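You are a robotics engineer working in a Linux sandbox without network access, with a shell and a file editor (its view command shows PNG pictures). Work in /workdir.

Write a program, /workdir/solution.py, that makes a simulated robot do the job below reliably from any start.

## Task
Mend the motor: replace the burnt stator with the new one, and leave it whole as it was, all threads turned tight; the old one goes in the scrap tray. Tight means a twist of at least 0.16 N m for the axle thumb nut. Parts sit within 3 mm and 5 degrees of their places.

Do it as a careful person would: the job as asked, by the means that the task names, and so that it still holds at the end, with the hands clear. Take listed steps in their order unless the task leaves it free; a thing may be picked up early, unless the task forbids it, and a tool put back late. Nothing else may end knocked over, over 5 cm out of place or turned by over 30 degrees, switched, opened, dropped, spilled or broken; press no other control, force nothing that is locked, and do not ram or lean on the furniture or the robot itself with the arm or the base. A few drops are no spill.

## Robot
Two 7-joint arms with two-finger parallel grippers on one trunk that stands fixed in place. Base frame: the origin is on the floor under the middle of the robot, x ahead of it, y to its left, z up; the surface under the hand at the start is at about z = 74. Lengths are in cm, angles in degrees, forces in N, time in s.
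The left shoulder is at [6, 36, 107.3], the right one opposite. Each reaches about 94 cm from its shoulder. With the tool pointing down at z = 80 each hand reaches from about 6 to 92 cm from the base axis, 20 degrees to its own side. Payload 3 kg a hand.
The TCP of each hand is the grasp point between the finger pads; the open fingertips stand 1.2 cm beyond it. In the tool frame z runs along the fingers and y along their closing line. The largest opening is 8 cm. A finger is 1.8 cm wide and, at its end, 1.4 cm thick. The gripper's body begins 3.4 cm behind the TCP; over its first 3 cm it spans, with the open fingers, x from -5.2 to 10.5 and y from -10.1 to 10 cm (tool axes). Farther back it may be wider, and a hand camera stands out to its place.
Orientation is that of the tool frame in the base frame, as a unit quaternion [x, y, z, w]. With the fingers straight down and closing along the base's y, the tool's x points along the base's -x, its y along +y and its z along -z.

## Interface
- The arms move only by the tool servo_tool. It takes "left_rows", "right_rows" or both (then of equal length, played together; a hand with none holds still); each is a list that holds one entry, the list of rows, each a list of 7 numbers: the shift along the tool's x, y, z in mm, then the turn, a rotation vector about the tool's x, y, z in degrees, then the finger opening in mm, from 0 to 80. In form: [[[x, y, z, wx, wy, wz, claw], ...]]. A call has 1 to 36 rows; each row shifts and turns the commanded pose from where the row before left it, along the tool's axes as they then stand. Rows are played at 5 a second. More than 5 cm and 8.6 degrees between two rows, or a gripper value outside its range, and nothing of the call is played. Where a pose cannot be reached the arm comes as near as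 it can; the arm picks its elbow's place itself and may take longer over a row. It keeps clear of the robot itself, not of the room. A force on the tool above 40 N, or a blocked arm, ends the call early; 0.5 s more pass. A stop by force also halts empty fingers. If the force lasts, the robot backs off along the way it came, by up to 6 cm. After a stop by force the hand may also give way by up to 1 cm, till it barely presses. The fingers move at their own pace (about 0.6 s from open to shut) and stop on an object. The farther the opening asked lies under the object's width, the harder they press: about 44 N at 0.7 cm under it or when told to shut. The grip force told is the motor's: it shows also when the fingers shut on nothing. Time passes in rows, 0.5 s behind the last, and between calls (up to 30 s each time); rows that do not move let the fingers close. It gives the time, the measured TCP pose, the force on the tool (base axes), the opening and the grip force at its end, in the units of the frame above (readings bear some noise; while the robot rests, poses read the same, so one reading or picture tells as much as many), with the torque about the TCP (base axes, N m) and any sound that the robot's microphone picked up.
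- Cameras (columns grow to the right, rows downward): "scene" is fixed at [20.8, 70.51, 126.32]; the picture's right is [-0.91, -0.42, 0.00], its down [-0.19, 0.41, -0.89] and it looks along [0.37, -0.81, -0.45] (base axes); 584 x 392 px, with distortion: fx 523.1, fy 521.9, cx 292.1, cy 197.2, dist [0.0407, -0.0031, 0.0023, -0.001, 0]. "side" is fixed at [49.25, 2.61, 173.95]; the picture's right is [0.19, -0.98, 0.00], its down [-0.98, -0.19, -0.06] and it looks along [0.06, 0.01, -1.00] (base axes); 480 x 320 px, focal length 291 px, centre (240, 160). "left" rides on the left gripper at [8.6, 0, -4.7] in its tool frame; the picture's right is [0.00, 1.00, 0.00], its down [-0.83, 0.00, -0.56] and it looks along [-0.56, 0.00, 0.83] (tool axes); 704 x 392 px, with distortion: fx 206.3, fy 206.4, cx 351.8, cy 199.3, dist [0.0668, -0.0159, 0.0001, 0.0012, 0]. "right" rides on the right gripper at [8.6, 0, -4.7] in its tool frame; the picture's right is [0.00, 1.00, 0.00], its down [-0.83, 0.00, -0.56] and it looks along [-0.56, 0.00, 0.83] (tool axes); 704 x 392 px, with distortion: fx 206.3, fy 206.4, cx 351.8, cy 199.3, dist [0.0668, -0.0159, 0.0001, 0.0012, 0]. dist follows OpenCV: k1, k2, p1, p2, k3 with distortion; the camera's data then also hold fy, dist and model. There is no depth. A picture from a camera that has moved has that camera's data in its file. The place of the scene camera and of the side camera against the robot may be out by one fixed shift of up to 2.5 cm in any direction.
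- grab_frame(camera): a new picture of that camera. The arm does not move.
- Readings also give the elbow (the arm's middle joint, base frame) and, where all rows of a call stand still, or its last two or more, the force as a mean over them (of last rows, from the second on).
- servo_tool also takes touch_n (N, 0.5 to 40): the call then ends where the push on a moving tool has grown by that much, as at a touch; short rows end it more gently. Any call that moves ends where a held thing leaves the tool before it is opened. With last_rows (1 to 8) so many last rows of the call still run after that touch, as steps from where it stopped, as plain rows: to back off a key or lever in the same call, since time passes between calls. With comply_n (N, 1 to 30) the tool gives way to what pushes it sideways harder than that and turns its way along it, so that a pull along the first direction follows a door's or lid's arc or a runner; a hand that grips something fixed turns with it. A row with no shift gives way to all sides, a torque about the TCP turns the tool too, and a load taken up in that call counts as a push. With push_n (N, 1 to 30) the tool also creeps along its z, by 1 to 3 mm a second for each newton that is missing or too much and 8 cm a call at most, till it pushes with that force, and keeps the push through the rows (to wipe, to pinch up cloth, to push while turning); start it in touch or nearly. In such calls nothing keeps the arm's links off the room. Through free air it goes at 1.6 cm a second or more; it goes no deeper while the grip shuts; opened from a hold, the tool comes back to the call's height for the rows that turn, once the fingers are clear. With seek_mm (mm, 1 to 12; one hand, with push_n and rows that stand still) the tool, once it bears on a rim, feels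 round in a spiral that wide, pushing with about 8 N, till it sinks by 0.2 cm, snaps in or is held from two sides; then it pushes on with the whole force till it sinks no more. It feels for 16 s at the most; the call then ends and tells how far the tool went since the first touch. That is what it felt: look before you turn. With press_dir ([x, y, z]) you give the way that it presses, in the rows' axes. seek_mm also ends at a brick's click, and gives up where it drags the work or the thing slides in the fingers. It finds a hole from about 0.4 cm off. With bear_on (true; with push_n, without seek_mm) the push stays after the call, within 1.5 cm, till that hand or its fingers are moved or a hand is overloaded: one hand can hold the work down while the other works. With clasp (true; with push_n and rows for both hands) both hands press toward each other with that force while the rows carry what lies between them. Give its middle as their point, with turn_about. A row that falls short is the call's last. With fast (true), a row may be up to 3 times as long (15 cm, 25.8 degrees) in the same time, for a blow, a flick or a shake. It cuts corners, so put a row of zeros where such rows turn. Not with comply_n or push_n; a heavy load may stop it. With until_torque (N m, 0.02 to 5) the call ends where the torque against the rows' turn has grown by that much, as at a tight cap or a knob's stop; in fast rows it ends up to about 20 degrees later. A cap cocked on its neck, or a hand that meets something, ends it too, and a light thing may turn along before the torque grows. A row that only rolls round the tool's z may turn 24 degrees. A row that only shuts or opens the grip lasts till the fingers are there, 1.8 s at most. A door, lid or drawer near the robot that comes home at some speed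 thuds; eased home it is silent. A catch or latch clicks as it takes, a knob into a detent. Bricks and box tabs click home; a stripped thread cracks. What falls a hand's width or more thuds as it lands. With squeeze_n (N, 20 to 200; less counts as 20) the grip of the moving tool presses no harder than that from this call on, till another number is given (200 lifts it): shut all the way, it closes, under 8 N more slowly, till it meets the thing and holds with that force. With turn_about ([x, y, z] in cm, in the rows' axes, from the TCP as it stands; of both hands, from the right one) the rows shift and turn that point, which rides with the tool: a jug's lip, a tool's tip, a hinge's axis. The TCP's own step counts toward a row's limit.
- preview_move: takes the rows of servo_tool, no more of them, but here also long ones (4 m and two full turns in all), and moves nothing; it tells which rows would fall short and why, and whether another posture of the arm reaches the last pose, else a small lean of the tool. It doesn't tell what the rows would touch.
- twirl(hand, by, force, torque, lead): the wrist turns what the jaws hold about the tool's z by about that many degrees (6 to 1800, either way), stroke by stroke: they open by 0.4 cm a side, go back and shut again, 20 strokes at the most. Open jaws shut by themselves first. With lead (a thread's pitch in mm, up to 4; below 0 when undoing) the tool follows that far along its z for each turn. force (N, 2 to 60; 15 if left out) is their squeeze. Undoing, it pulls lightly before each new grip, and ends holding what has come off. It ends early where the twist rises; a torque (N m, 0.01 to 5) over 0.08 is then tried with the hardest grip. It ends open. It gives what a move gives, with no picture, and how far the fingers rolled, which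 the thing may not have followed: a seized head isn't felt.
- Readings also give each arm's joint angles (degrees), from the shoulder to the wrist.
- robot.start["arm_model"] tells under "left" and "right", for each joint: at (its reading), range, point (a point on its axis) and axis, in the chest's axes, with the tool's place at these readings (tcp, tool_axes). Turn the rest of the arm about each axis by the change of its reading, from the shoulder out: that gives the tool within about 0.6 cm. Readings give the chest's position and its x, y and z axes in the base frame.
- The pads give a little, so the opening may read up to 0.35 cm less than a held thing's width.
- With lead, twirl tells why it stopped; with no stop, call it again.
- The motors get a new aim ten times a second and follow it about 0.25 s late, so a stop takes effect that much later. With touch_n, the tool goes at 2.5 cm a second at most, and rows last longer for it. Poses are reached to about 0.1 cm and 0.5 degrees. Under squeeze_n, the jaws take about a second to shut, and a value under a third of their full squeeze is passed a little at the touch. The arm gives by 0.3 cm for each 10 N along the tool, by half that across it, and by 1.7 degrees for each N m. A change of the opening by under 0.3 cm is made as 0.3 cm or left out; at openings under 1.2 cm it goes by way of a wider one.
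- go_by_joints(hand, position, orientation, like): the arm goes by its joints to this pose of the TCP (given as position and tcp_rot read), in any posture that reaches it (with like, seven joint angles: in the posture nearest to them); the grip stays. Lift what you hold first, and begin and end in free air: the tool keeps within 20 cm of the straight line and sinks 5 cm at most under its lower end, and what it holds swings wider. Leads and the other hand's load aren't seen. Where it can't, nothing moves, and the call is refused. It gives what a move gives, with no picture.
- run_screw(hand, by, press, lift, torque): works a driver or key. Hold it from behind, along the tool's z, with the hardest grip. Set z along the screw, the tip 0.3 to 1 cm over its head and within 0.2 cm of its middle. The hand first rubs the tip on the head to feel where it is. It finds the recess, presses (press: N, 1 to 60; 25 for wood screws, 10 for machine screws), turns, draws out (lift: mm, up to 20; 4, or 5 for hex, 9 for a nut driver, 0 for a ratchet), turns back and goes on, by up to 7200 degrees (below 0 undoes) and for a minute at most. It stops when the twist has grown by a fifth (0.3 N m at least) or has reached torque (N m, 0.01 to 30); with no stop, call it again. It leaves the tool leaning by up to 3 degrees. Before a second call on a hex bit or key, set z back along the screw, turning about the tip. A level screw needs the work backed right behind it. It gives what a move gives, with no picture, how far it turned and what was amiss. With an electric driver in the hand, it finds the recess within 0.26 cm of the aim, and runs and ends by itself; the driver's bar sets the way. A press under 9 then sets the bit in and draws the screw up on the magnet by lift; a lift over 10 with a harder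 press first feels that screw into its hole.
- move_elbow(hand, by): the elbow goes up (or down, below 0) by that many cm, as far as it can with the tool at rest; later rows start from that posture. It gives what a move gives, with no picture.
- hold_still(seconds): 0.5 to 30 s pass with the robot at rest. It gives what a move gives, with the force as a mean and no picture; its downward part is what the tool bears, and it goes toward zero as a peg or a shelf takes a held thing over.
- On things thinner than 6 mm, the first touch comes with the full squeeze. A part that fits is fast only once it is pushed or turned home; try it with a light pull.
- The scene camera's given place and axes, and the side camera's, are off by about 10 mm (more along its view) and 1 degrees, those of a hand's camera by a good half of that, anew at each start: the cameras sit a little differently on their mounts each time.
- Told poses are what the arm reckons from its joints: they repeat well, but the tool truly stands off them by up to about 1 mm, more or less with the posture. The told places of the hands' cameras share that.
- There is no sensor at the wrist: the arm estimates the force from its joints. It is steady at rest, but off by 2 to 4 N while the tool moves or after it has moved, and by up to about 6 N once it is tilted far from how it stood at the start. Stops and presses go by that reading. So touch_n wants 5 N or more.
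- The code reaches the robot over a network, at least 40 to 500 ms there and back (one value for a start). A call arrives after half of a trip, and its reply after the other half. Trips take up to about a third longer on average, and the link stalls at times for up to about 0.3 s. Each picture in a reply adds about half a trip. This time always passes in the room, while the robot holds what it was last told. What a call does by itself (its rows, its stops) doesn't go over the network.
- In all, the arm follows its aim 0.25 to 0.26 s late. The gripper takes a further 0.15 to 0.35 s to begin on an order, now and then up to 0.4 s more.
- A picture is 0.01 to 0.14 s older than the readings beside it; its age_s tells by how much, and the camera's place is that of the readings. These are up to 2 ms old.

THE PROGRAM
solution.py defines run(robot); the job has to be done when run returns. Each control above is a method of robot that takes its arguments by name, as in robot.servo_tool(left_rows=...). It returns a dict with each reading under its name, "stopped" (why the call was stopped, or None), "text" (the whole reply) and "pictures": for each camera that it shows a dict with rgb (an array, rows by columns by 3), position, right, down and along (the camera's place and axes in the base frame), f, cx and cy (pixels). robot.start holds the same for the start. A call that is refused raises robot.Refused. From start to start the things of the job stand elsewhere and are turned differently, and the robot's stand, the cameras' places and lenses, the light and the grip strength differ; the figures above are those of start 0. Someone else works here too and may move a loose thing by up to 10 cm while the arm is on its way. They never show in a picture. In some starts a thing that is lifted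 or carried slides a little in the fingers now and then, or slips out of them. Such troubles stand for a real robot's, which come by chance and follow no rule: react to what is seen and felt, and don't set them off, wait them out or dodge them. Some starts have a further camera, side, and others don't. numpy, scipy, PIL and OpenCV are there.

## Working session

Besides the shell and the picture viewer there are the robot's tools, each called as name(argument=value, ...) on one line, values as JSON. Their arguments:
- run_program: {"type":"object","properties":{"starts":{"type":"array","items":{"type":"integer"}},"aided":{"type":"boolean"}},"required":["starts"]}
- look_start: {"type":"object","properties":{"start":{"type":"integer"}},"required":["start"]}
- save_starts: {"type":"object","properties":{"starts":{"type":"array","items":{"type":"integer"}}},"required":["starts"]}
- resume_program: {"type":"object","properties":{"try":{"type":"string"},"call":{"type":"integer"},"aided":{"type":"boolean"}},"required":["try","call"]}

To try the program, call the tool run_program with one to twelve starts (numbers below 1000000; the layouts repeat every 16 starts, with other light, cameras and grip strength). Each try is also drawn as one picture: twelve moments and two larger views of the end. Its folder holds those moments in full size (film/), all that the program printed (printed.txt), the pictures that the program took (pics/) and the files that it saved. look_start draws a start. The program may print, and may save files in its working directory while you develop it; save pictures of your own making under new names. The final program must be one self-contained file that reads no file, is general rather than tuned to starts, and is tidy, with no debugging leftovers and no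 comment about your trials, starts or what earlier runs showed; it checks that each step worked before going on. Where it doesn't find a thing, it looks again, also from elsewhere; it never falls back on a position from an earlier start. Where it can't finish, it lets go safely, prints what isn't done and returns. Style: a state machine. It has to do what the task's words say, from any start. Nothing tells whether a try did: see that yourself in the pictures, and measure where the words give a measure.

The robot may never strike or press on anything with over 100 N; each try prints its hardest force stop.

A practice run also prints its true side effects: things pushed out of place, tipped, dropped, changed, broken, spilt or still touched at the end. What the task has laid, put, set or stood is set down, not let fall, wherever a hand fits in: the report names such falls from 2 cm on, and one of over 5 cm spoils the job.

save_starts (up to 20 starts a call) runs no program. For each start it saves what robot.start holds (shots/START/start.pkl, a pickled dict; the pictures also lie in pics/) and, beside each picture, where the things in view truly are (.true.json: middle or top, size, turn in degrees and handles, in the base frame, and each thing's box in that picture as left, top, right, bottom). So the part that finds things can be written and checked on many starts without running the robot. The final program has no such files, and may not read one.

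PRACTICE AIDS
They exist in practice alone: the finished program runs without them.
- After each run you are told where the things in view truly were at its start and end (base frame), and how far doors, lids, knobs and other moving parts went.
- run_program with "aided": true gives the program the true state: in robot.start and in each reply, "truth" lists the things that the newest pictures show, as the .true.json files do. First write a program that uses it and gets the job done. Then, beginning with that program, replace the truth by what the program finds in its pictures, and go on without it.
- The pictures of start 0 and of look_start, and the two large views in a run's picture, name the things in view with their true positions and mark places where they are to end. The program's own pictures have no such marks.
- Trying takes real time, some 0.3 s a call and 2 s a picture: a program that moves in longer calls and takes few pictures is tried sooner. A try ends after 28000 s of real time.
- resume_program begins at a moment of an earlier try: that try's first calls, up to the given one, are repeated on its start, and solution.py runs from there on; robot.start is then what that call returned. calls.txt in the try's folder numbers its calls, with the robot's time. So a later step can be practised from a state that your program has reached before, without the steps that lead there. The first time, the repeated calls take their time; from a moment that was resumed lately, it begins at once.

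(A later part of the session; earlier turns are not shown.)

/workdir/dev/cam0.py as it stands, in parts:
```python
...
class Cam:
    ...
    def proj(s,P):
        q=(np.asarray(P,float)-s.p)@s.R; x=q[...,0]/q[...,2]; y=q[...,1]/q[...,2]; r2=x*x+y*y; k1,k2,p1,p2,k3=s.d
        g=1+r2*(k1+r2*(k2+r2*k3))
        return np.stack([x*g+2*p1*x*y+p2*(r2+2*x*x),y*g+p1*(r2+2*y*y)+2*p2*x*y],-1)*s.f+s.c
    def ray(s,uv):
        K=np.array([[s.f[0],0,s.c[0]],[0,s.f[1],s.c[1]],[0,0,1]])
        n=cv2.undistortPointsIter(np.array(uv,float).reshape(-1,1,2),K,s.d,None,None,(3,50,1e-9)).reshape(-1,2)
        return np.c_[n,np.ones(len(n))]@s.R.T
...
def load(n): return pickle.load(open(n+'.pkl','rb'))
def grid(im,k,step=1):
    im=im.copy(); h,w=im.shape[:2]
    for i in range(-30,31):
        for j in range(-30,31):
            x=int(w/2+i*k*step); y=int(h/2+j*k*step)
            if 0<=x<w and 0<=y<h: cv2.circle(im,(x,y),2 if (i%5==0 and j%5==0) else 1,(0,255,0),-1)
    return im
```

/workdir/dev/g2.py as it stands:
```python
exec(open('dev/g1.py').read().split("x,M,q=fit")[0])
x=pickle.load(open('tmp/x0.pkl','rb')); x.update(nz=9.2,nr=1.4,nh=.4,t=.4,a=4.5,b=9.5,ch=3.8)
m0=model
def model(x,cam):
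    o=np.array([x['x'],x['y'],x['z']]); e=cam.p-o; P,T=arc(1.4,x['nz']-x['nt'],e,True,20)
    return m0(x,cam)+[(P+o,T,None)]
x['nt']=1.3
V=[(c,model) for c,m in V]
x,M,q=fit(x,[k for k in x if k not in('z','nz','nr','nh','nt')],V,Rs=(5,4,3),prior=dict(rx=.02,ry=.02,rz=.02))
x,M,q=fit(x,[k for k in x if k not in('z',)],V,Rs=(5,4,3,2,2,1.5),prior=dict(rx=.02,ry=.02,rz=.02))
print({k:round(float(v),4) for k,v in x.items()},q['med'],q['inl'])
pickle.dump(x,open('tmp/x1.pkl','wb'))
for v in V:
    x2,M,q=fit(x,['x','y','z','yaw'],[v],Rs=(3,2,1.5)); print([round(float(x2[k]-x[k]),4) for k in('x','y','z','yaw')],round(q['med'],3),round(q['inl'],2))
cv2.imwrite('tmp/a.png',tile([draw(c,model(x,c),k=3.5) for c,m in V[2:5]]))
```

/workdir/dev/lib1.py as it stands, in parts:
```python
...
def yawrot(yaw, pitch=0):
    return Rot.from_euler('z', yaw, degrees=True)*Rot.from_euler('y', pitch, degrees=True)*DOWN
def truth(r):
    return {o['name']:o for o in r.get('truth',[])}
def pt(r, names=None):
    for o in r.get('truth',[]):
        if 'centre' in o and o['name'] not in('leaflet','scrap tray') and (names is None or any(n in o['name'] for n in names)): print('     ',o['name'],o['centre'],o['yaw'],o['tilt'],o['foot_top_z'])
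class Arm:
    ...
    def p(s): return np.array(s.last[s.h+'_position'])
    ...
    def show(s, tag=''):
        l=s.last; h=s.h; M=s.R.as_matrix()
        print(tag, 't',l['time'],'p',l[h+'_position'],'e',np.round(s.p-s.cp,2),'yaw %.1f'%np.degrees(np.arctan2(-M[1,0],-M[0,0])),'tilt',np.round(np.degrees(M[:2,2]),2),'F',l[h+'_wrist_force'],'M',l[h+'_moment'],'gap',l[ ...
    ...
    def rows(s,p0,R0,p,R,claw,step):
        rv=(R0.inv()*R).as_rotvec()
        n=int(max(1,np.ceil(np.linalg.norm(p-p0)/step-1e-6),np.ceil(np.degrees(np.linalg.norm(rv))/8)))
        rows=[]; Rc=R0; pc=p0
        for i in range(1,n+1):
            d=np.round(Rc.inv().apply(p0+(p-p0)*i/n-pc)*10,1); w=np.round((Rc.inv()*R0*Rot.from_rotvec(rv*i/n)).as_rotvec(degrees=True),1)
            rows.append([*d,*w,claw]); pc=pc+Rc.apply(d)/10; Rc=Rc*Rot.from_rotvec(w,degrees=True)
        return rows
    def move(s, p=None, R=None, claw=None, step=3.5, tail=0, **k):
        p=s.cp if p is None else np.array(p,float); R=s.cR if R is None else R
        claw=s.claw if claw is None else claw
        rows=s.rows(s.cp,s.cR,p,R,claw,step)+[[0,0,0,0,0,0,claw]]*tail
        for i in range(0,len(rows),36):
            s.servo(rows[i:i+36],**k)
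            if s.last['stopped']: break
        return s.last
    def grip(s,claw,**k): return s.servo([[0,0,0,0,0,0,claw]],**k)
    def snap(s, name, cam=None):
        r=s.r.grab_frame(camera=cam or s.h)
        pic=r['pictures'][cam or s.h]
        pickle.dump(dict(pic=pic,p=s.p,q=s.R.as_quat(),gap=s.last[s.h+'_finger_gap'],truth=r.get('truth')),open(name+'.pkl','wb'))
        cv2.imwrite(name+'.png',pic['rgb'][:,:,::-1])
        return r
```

View /workdir/tmp/a.png

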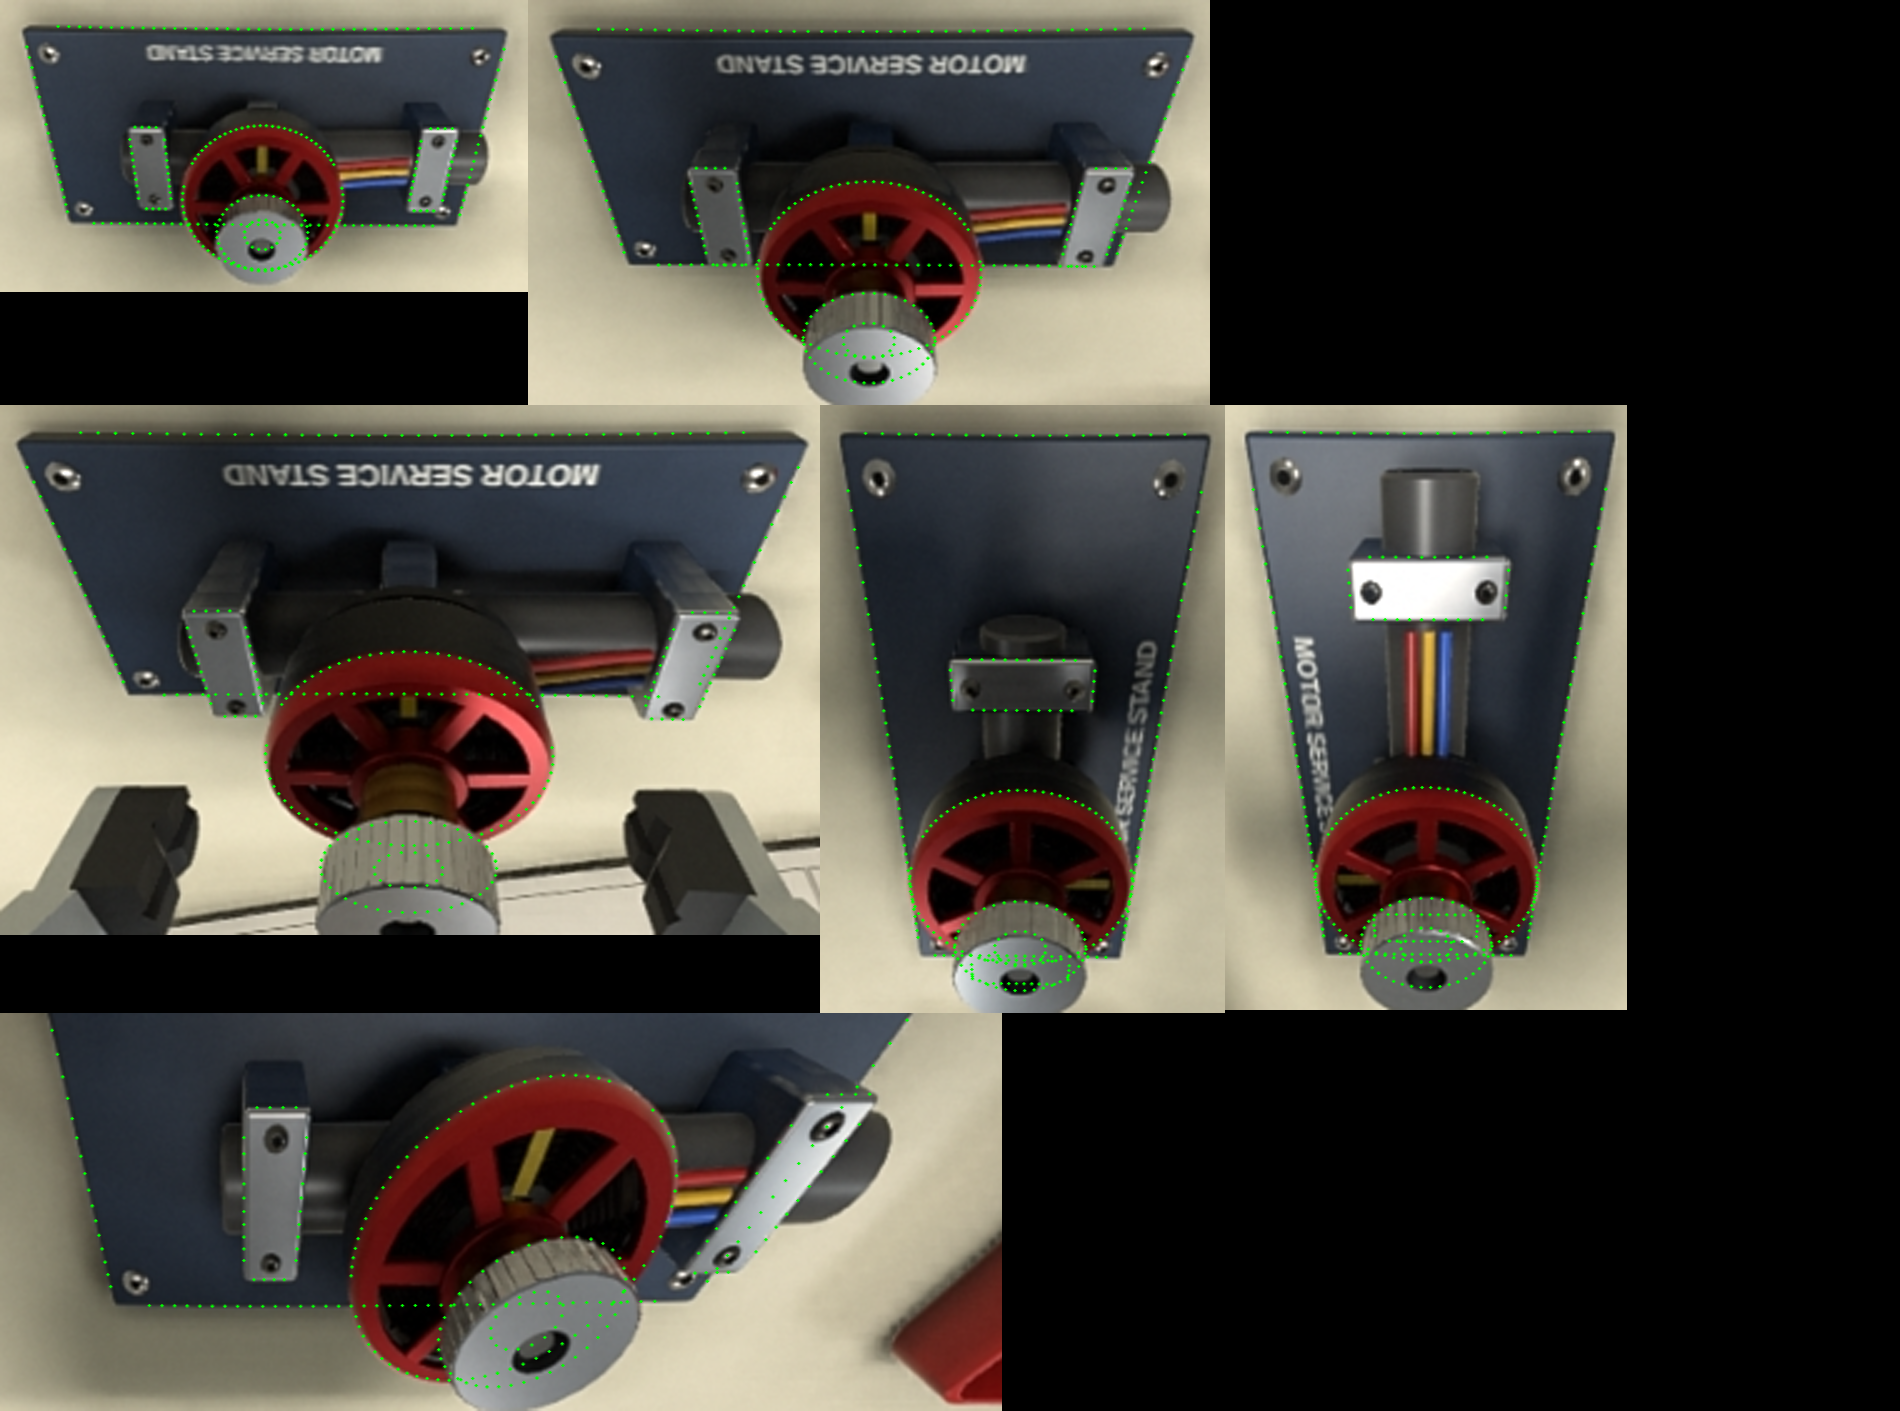

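```bash
cd /workdir; python3 dev/g2.py
```

```text
{'x': 65.5661, 'y': -0.9997, 'z': 74.0, 'yaw': -0.0042, 'a': 4.4706, 'b': 9.4717, 't': 0.6975, 'ox': 0.0151, 'oy': 0.0095, 'c1': 6.6362, 'c2': -4.4265, 'cu': 1.7595, 'cv': 0.656, 'ch': 3.7814, 'nr': 1.3585, 'nz': 9.2064, 'nh': 0.4196, 'br': 2.8041, 'bz1': 6.0997, 'bz2': 6.5722, 'tx': 0.0298, 'ty': -0.8263, 'tz': 0.0567, 'rx': 0.0067, 'ry': -0.0067, 'rz': -0.0025, 'nt': 0.9684} 0.2009592172689128 0.7417923691215617
[-0.0009, 0.0268, -0.0345, 0.0] 0.155 0.88
[0.0063, -0.0171, -0.0142, 0.0001] 0.186 0.81
[0.0215, 0.0117, -0.0249, 0.0001] 0.14 0.81
[-0.01, -0.0085, 0.0033, 0.0004] 0.131 0.7
[0.004, -0.002, 0.0143, -0.0011] 0.137 0.77
[0.0081, 0.0035, 0.0126, 0.0009] 0.174 0.71
[0.0049, 0.0005, -0.006, 0.0027] 0.217 0.61
```

```bash
cd /workdir; cat > dev/g3.py <<'EOF'
from fit0 import *
x=pickle.load(open('tmp/x1.pkl','rb')); corr=np.array([x[k] for k in('tx','ty','tz','rx','ry','rz')])
C={n:Cam(load('runs/002_start0/'+n)['pic'],corr) for n in ['leaf1','leaf2','leaf3','a0','m1']}
def un(u,v): return [703-(u+.5)/1.4+.5,391-(v+.5)/1.4+.5]
def tri(obs):
    A=np.zeros((3,3));b=np.zeros(3)
    for n,uv in obs:
        r=C[n].ray([uv])[0]; r/=np.linalg.norm(r); Q=np.eye(3)-np.outer(r,r); A+=Q;b+=Q@C[n].p
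    return np.linalg.solve(A,b)
R=Rot.from_euler('z',-74,degrees=True).as_matrix(); o=np.array([91.5,8.4,74])
for name,obs in dict(bl=[('leaf1',un(272,414)),('leaf2',un(1076-986,417))],br=[('leaf1',un(686,318)),('leaf2',un(1547-986,318)),('leaf3',un(566,790-549))],tr=[('leaf1',un(680,29)),('leaf2',un(1523-986,29))]).items():
    P=tri(obs); print(name,P.round(2),((P-o)@R).round(2))
ims=[]
for n in ['leaf1','leaf2']:
  for sl in (60,):
    u,v=np.meshgrid(np.arange(-23,23,.05),np.arange(32,-2,-.05)); s=np.radians(sl)
    P=np.stack([u,-9.65+v*np.cos(s),v*np.sin(s)],-1)@R.T+o; uv=C[n].proj(P).astype(np.float32)
    ims.append(grid(cv2.remap(C[n].rgb,uv[...,0],uv[...,1],cv2.INTER_CUBIC),20)[:,:,::-1])
cv2.imwrite('tmp/a.png',np.hstack(ims))
EOF
python3 dev/g3.py
```

```text
bl [77.19 26.33 74.1 ] [-21.18  -8.81   0.1 ]
br [ 87.89 -14.33  74.22] [20.85 -9.74  0.22]
tr [101.89 -10.57 100.38] [21.1   4.76 26.38]
```

View /workdir/tmp/a.png

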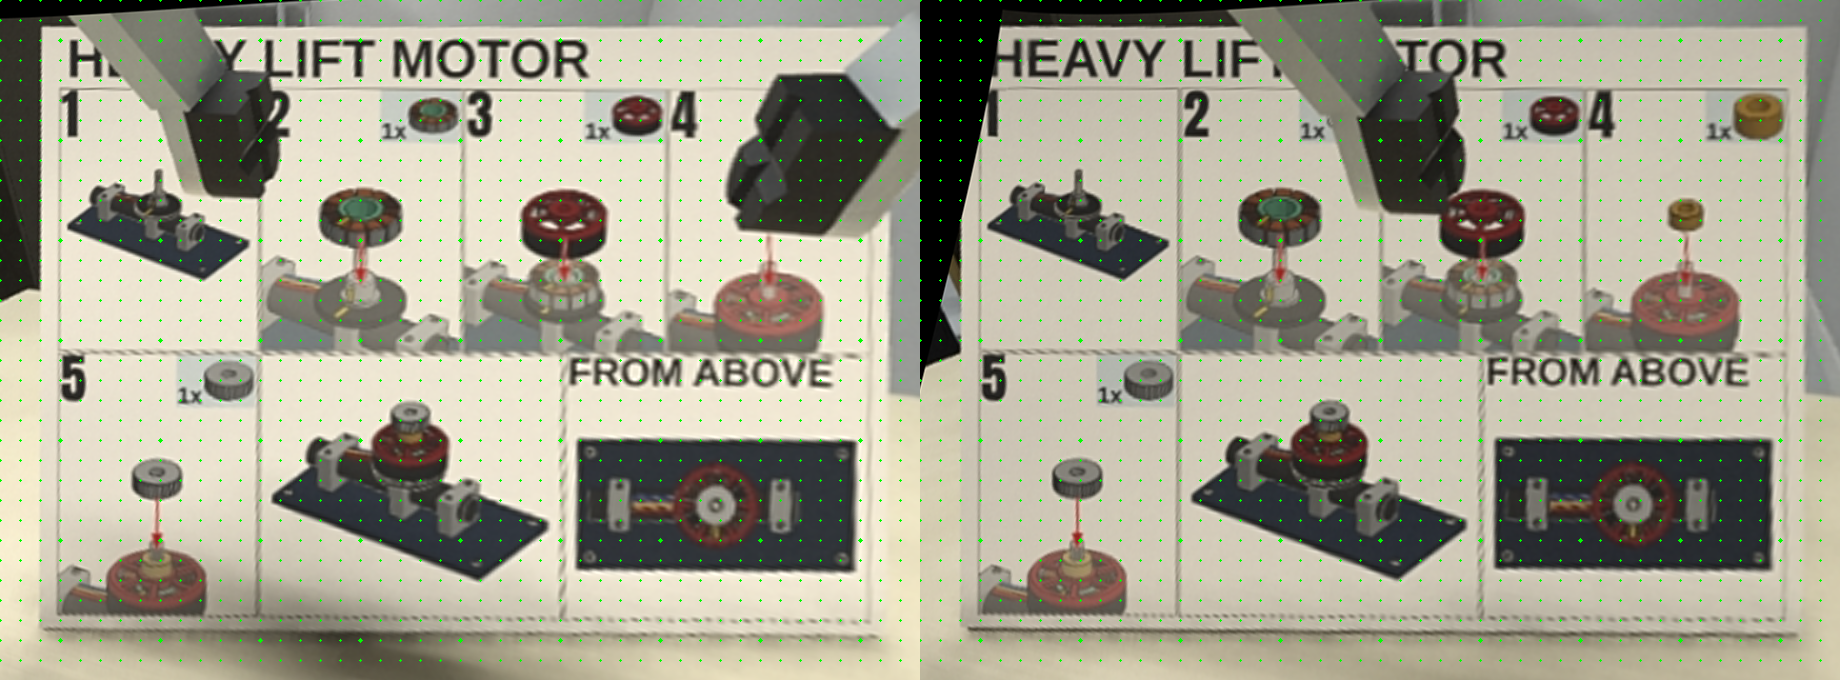

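```bash
cd /workdir; cat > dev/e7.py <<'EOF'
def run(robot):
    T=truth(robot.start)
    m=np.array(T['axle thumb nut']['centre']); x,y=m[:2]
    st=np.array(T['new stator']['centre'])
    hand='right' if y<2 else 'left'; other='left' if y<2 else 'right'; sg=1 if hand=='left' else -1
    a=Arm(robot,hand); b=Arm(robot,other)
    ra=a.rows(a.cp,a.cR,np.array([48,20*sg,108]),yawrot(0),80,1.5); rb=b.rows(b.cp,b.cR,np.array([48,-20*sg,108]),yawrot(0),80,1.5)
    b.move([48,-20*sg,108]); a.move([48,20*sg,108])
    a.snap('sv_a'); b.snap('sv_b')
    b.move([38,-40*sg,108])
    def fine(p,R):
        a.move(p,R,tail=1); o=[np.round(a.p-p,2)]
        for k in range(2):
            e=p-a.p
            if np.abs(e).max()<0.025: break
            a.move(a.cp+e,tail=1); o.append(np.round(a.p-p,2))
        print('   fine',*o)
    a.move([x,y,98],tail=1); a.show('c0'); a.snap('c0')
    a.move([x,y,88],yawrot(65*sg),tail=1); a.show('c1'); a.snap('c1')
    a.move(R=yawrot(0)); a.move([x,y,88],yawrot(-90*sg),tail=1); a.show('c2'); a.snap('c2')
    a.move([x,y,88],yawrot(0)); fine(np.array([x,y,84.]),yawrot(0)); a.show('c3'); pt(a.snap('c3'),['new'])
    a.move([x,y,92])
    if hand=='left': 
        a.move([40,40,108]); a=b; a.move([55,-20,100])
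    if np.hypot(st[0]-6,st[1]+36)>79: 
        a.move([72,st[1],92],tail=1); a.snap('far'); return
    for k in range(3):
        a.move([st[0],st[1],a.cp[2]],yawrot(0)); a.move([st[0],st[1],86],claw=70,tail=1); r=a.snap('s%d'%k); pt(r,['new'])
        if 'new stator' not in truth(r): print('not in view'); break
        s2=np.array(truth(r)['new stator']['centre'])
        if np.linalg.norm(s2-st)>0.3:
            print('MOVED',s2-st); st=s2; a.move([st[0],st[1],86],tail=1); a.snap('s%db'%k)
        fine(np.array([st[0],st[1],75.4]),yawrot(0)); r=a.snap('g%d'%k); pt(r,['new'])
        s2=np.array(truth(r).get('new stator',dict(centre=st+5))['centre'])
        if np.linalg.norm(s2-st)>0.3: print('MOVED LATE',s2-st); st=s2; a.move([a.cp[0],a.cp[1],86]); continue
        a.grip(30); a.show('grip')
        if k==0: a.snap('h0')
        a.move([st[0],st[1],86],step=2); a.show('lifted')
        for tx,ty in [(x-12,y-22),(x-12,y-14)]:
            if a.last['stopped']: break
            a.move([tx,ty-2*k,86],step=2,tail=1); a.show('carried')
        r=a.snap('k%d'%k); pt(r,['new'])
        if a.last['stopped'] or a.last[a.h+'_finger_gap']<4:
            a.last=robot.hold_still(seconds=1); a.show('lost'); a.grip(80); r=a.snap('lost%d'%k); pt(r,['new']); r=a.snap('lostside','scene'); pt(r,['new'])
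            if 'new stator' not in truth(r): break
            st=np.array(truth(r)['new stator']['centre']); continue
        a.move([a.cp[0],a.cp[1],76.2]); a.move([a.cp[0],a.cp[1],75],step=0.1,touch_n=5); a.show('put'); a.grip(70); st=np.array([*a.p[:2],74.7]); a.move([*st[:2],86])
EOF
cat dev/lib1.py dev/e7.py > solution.py
```

```text
(no output)
```

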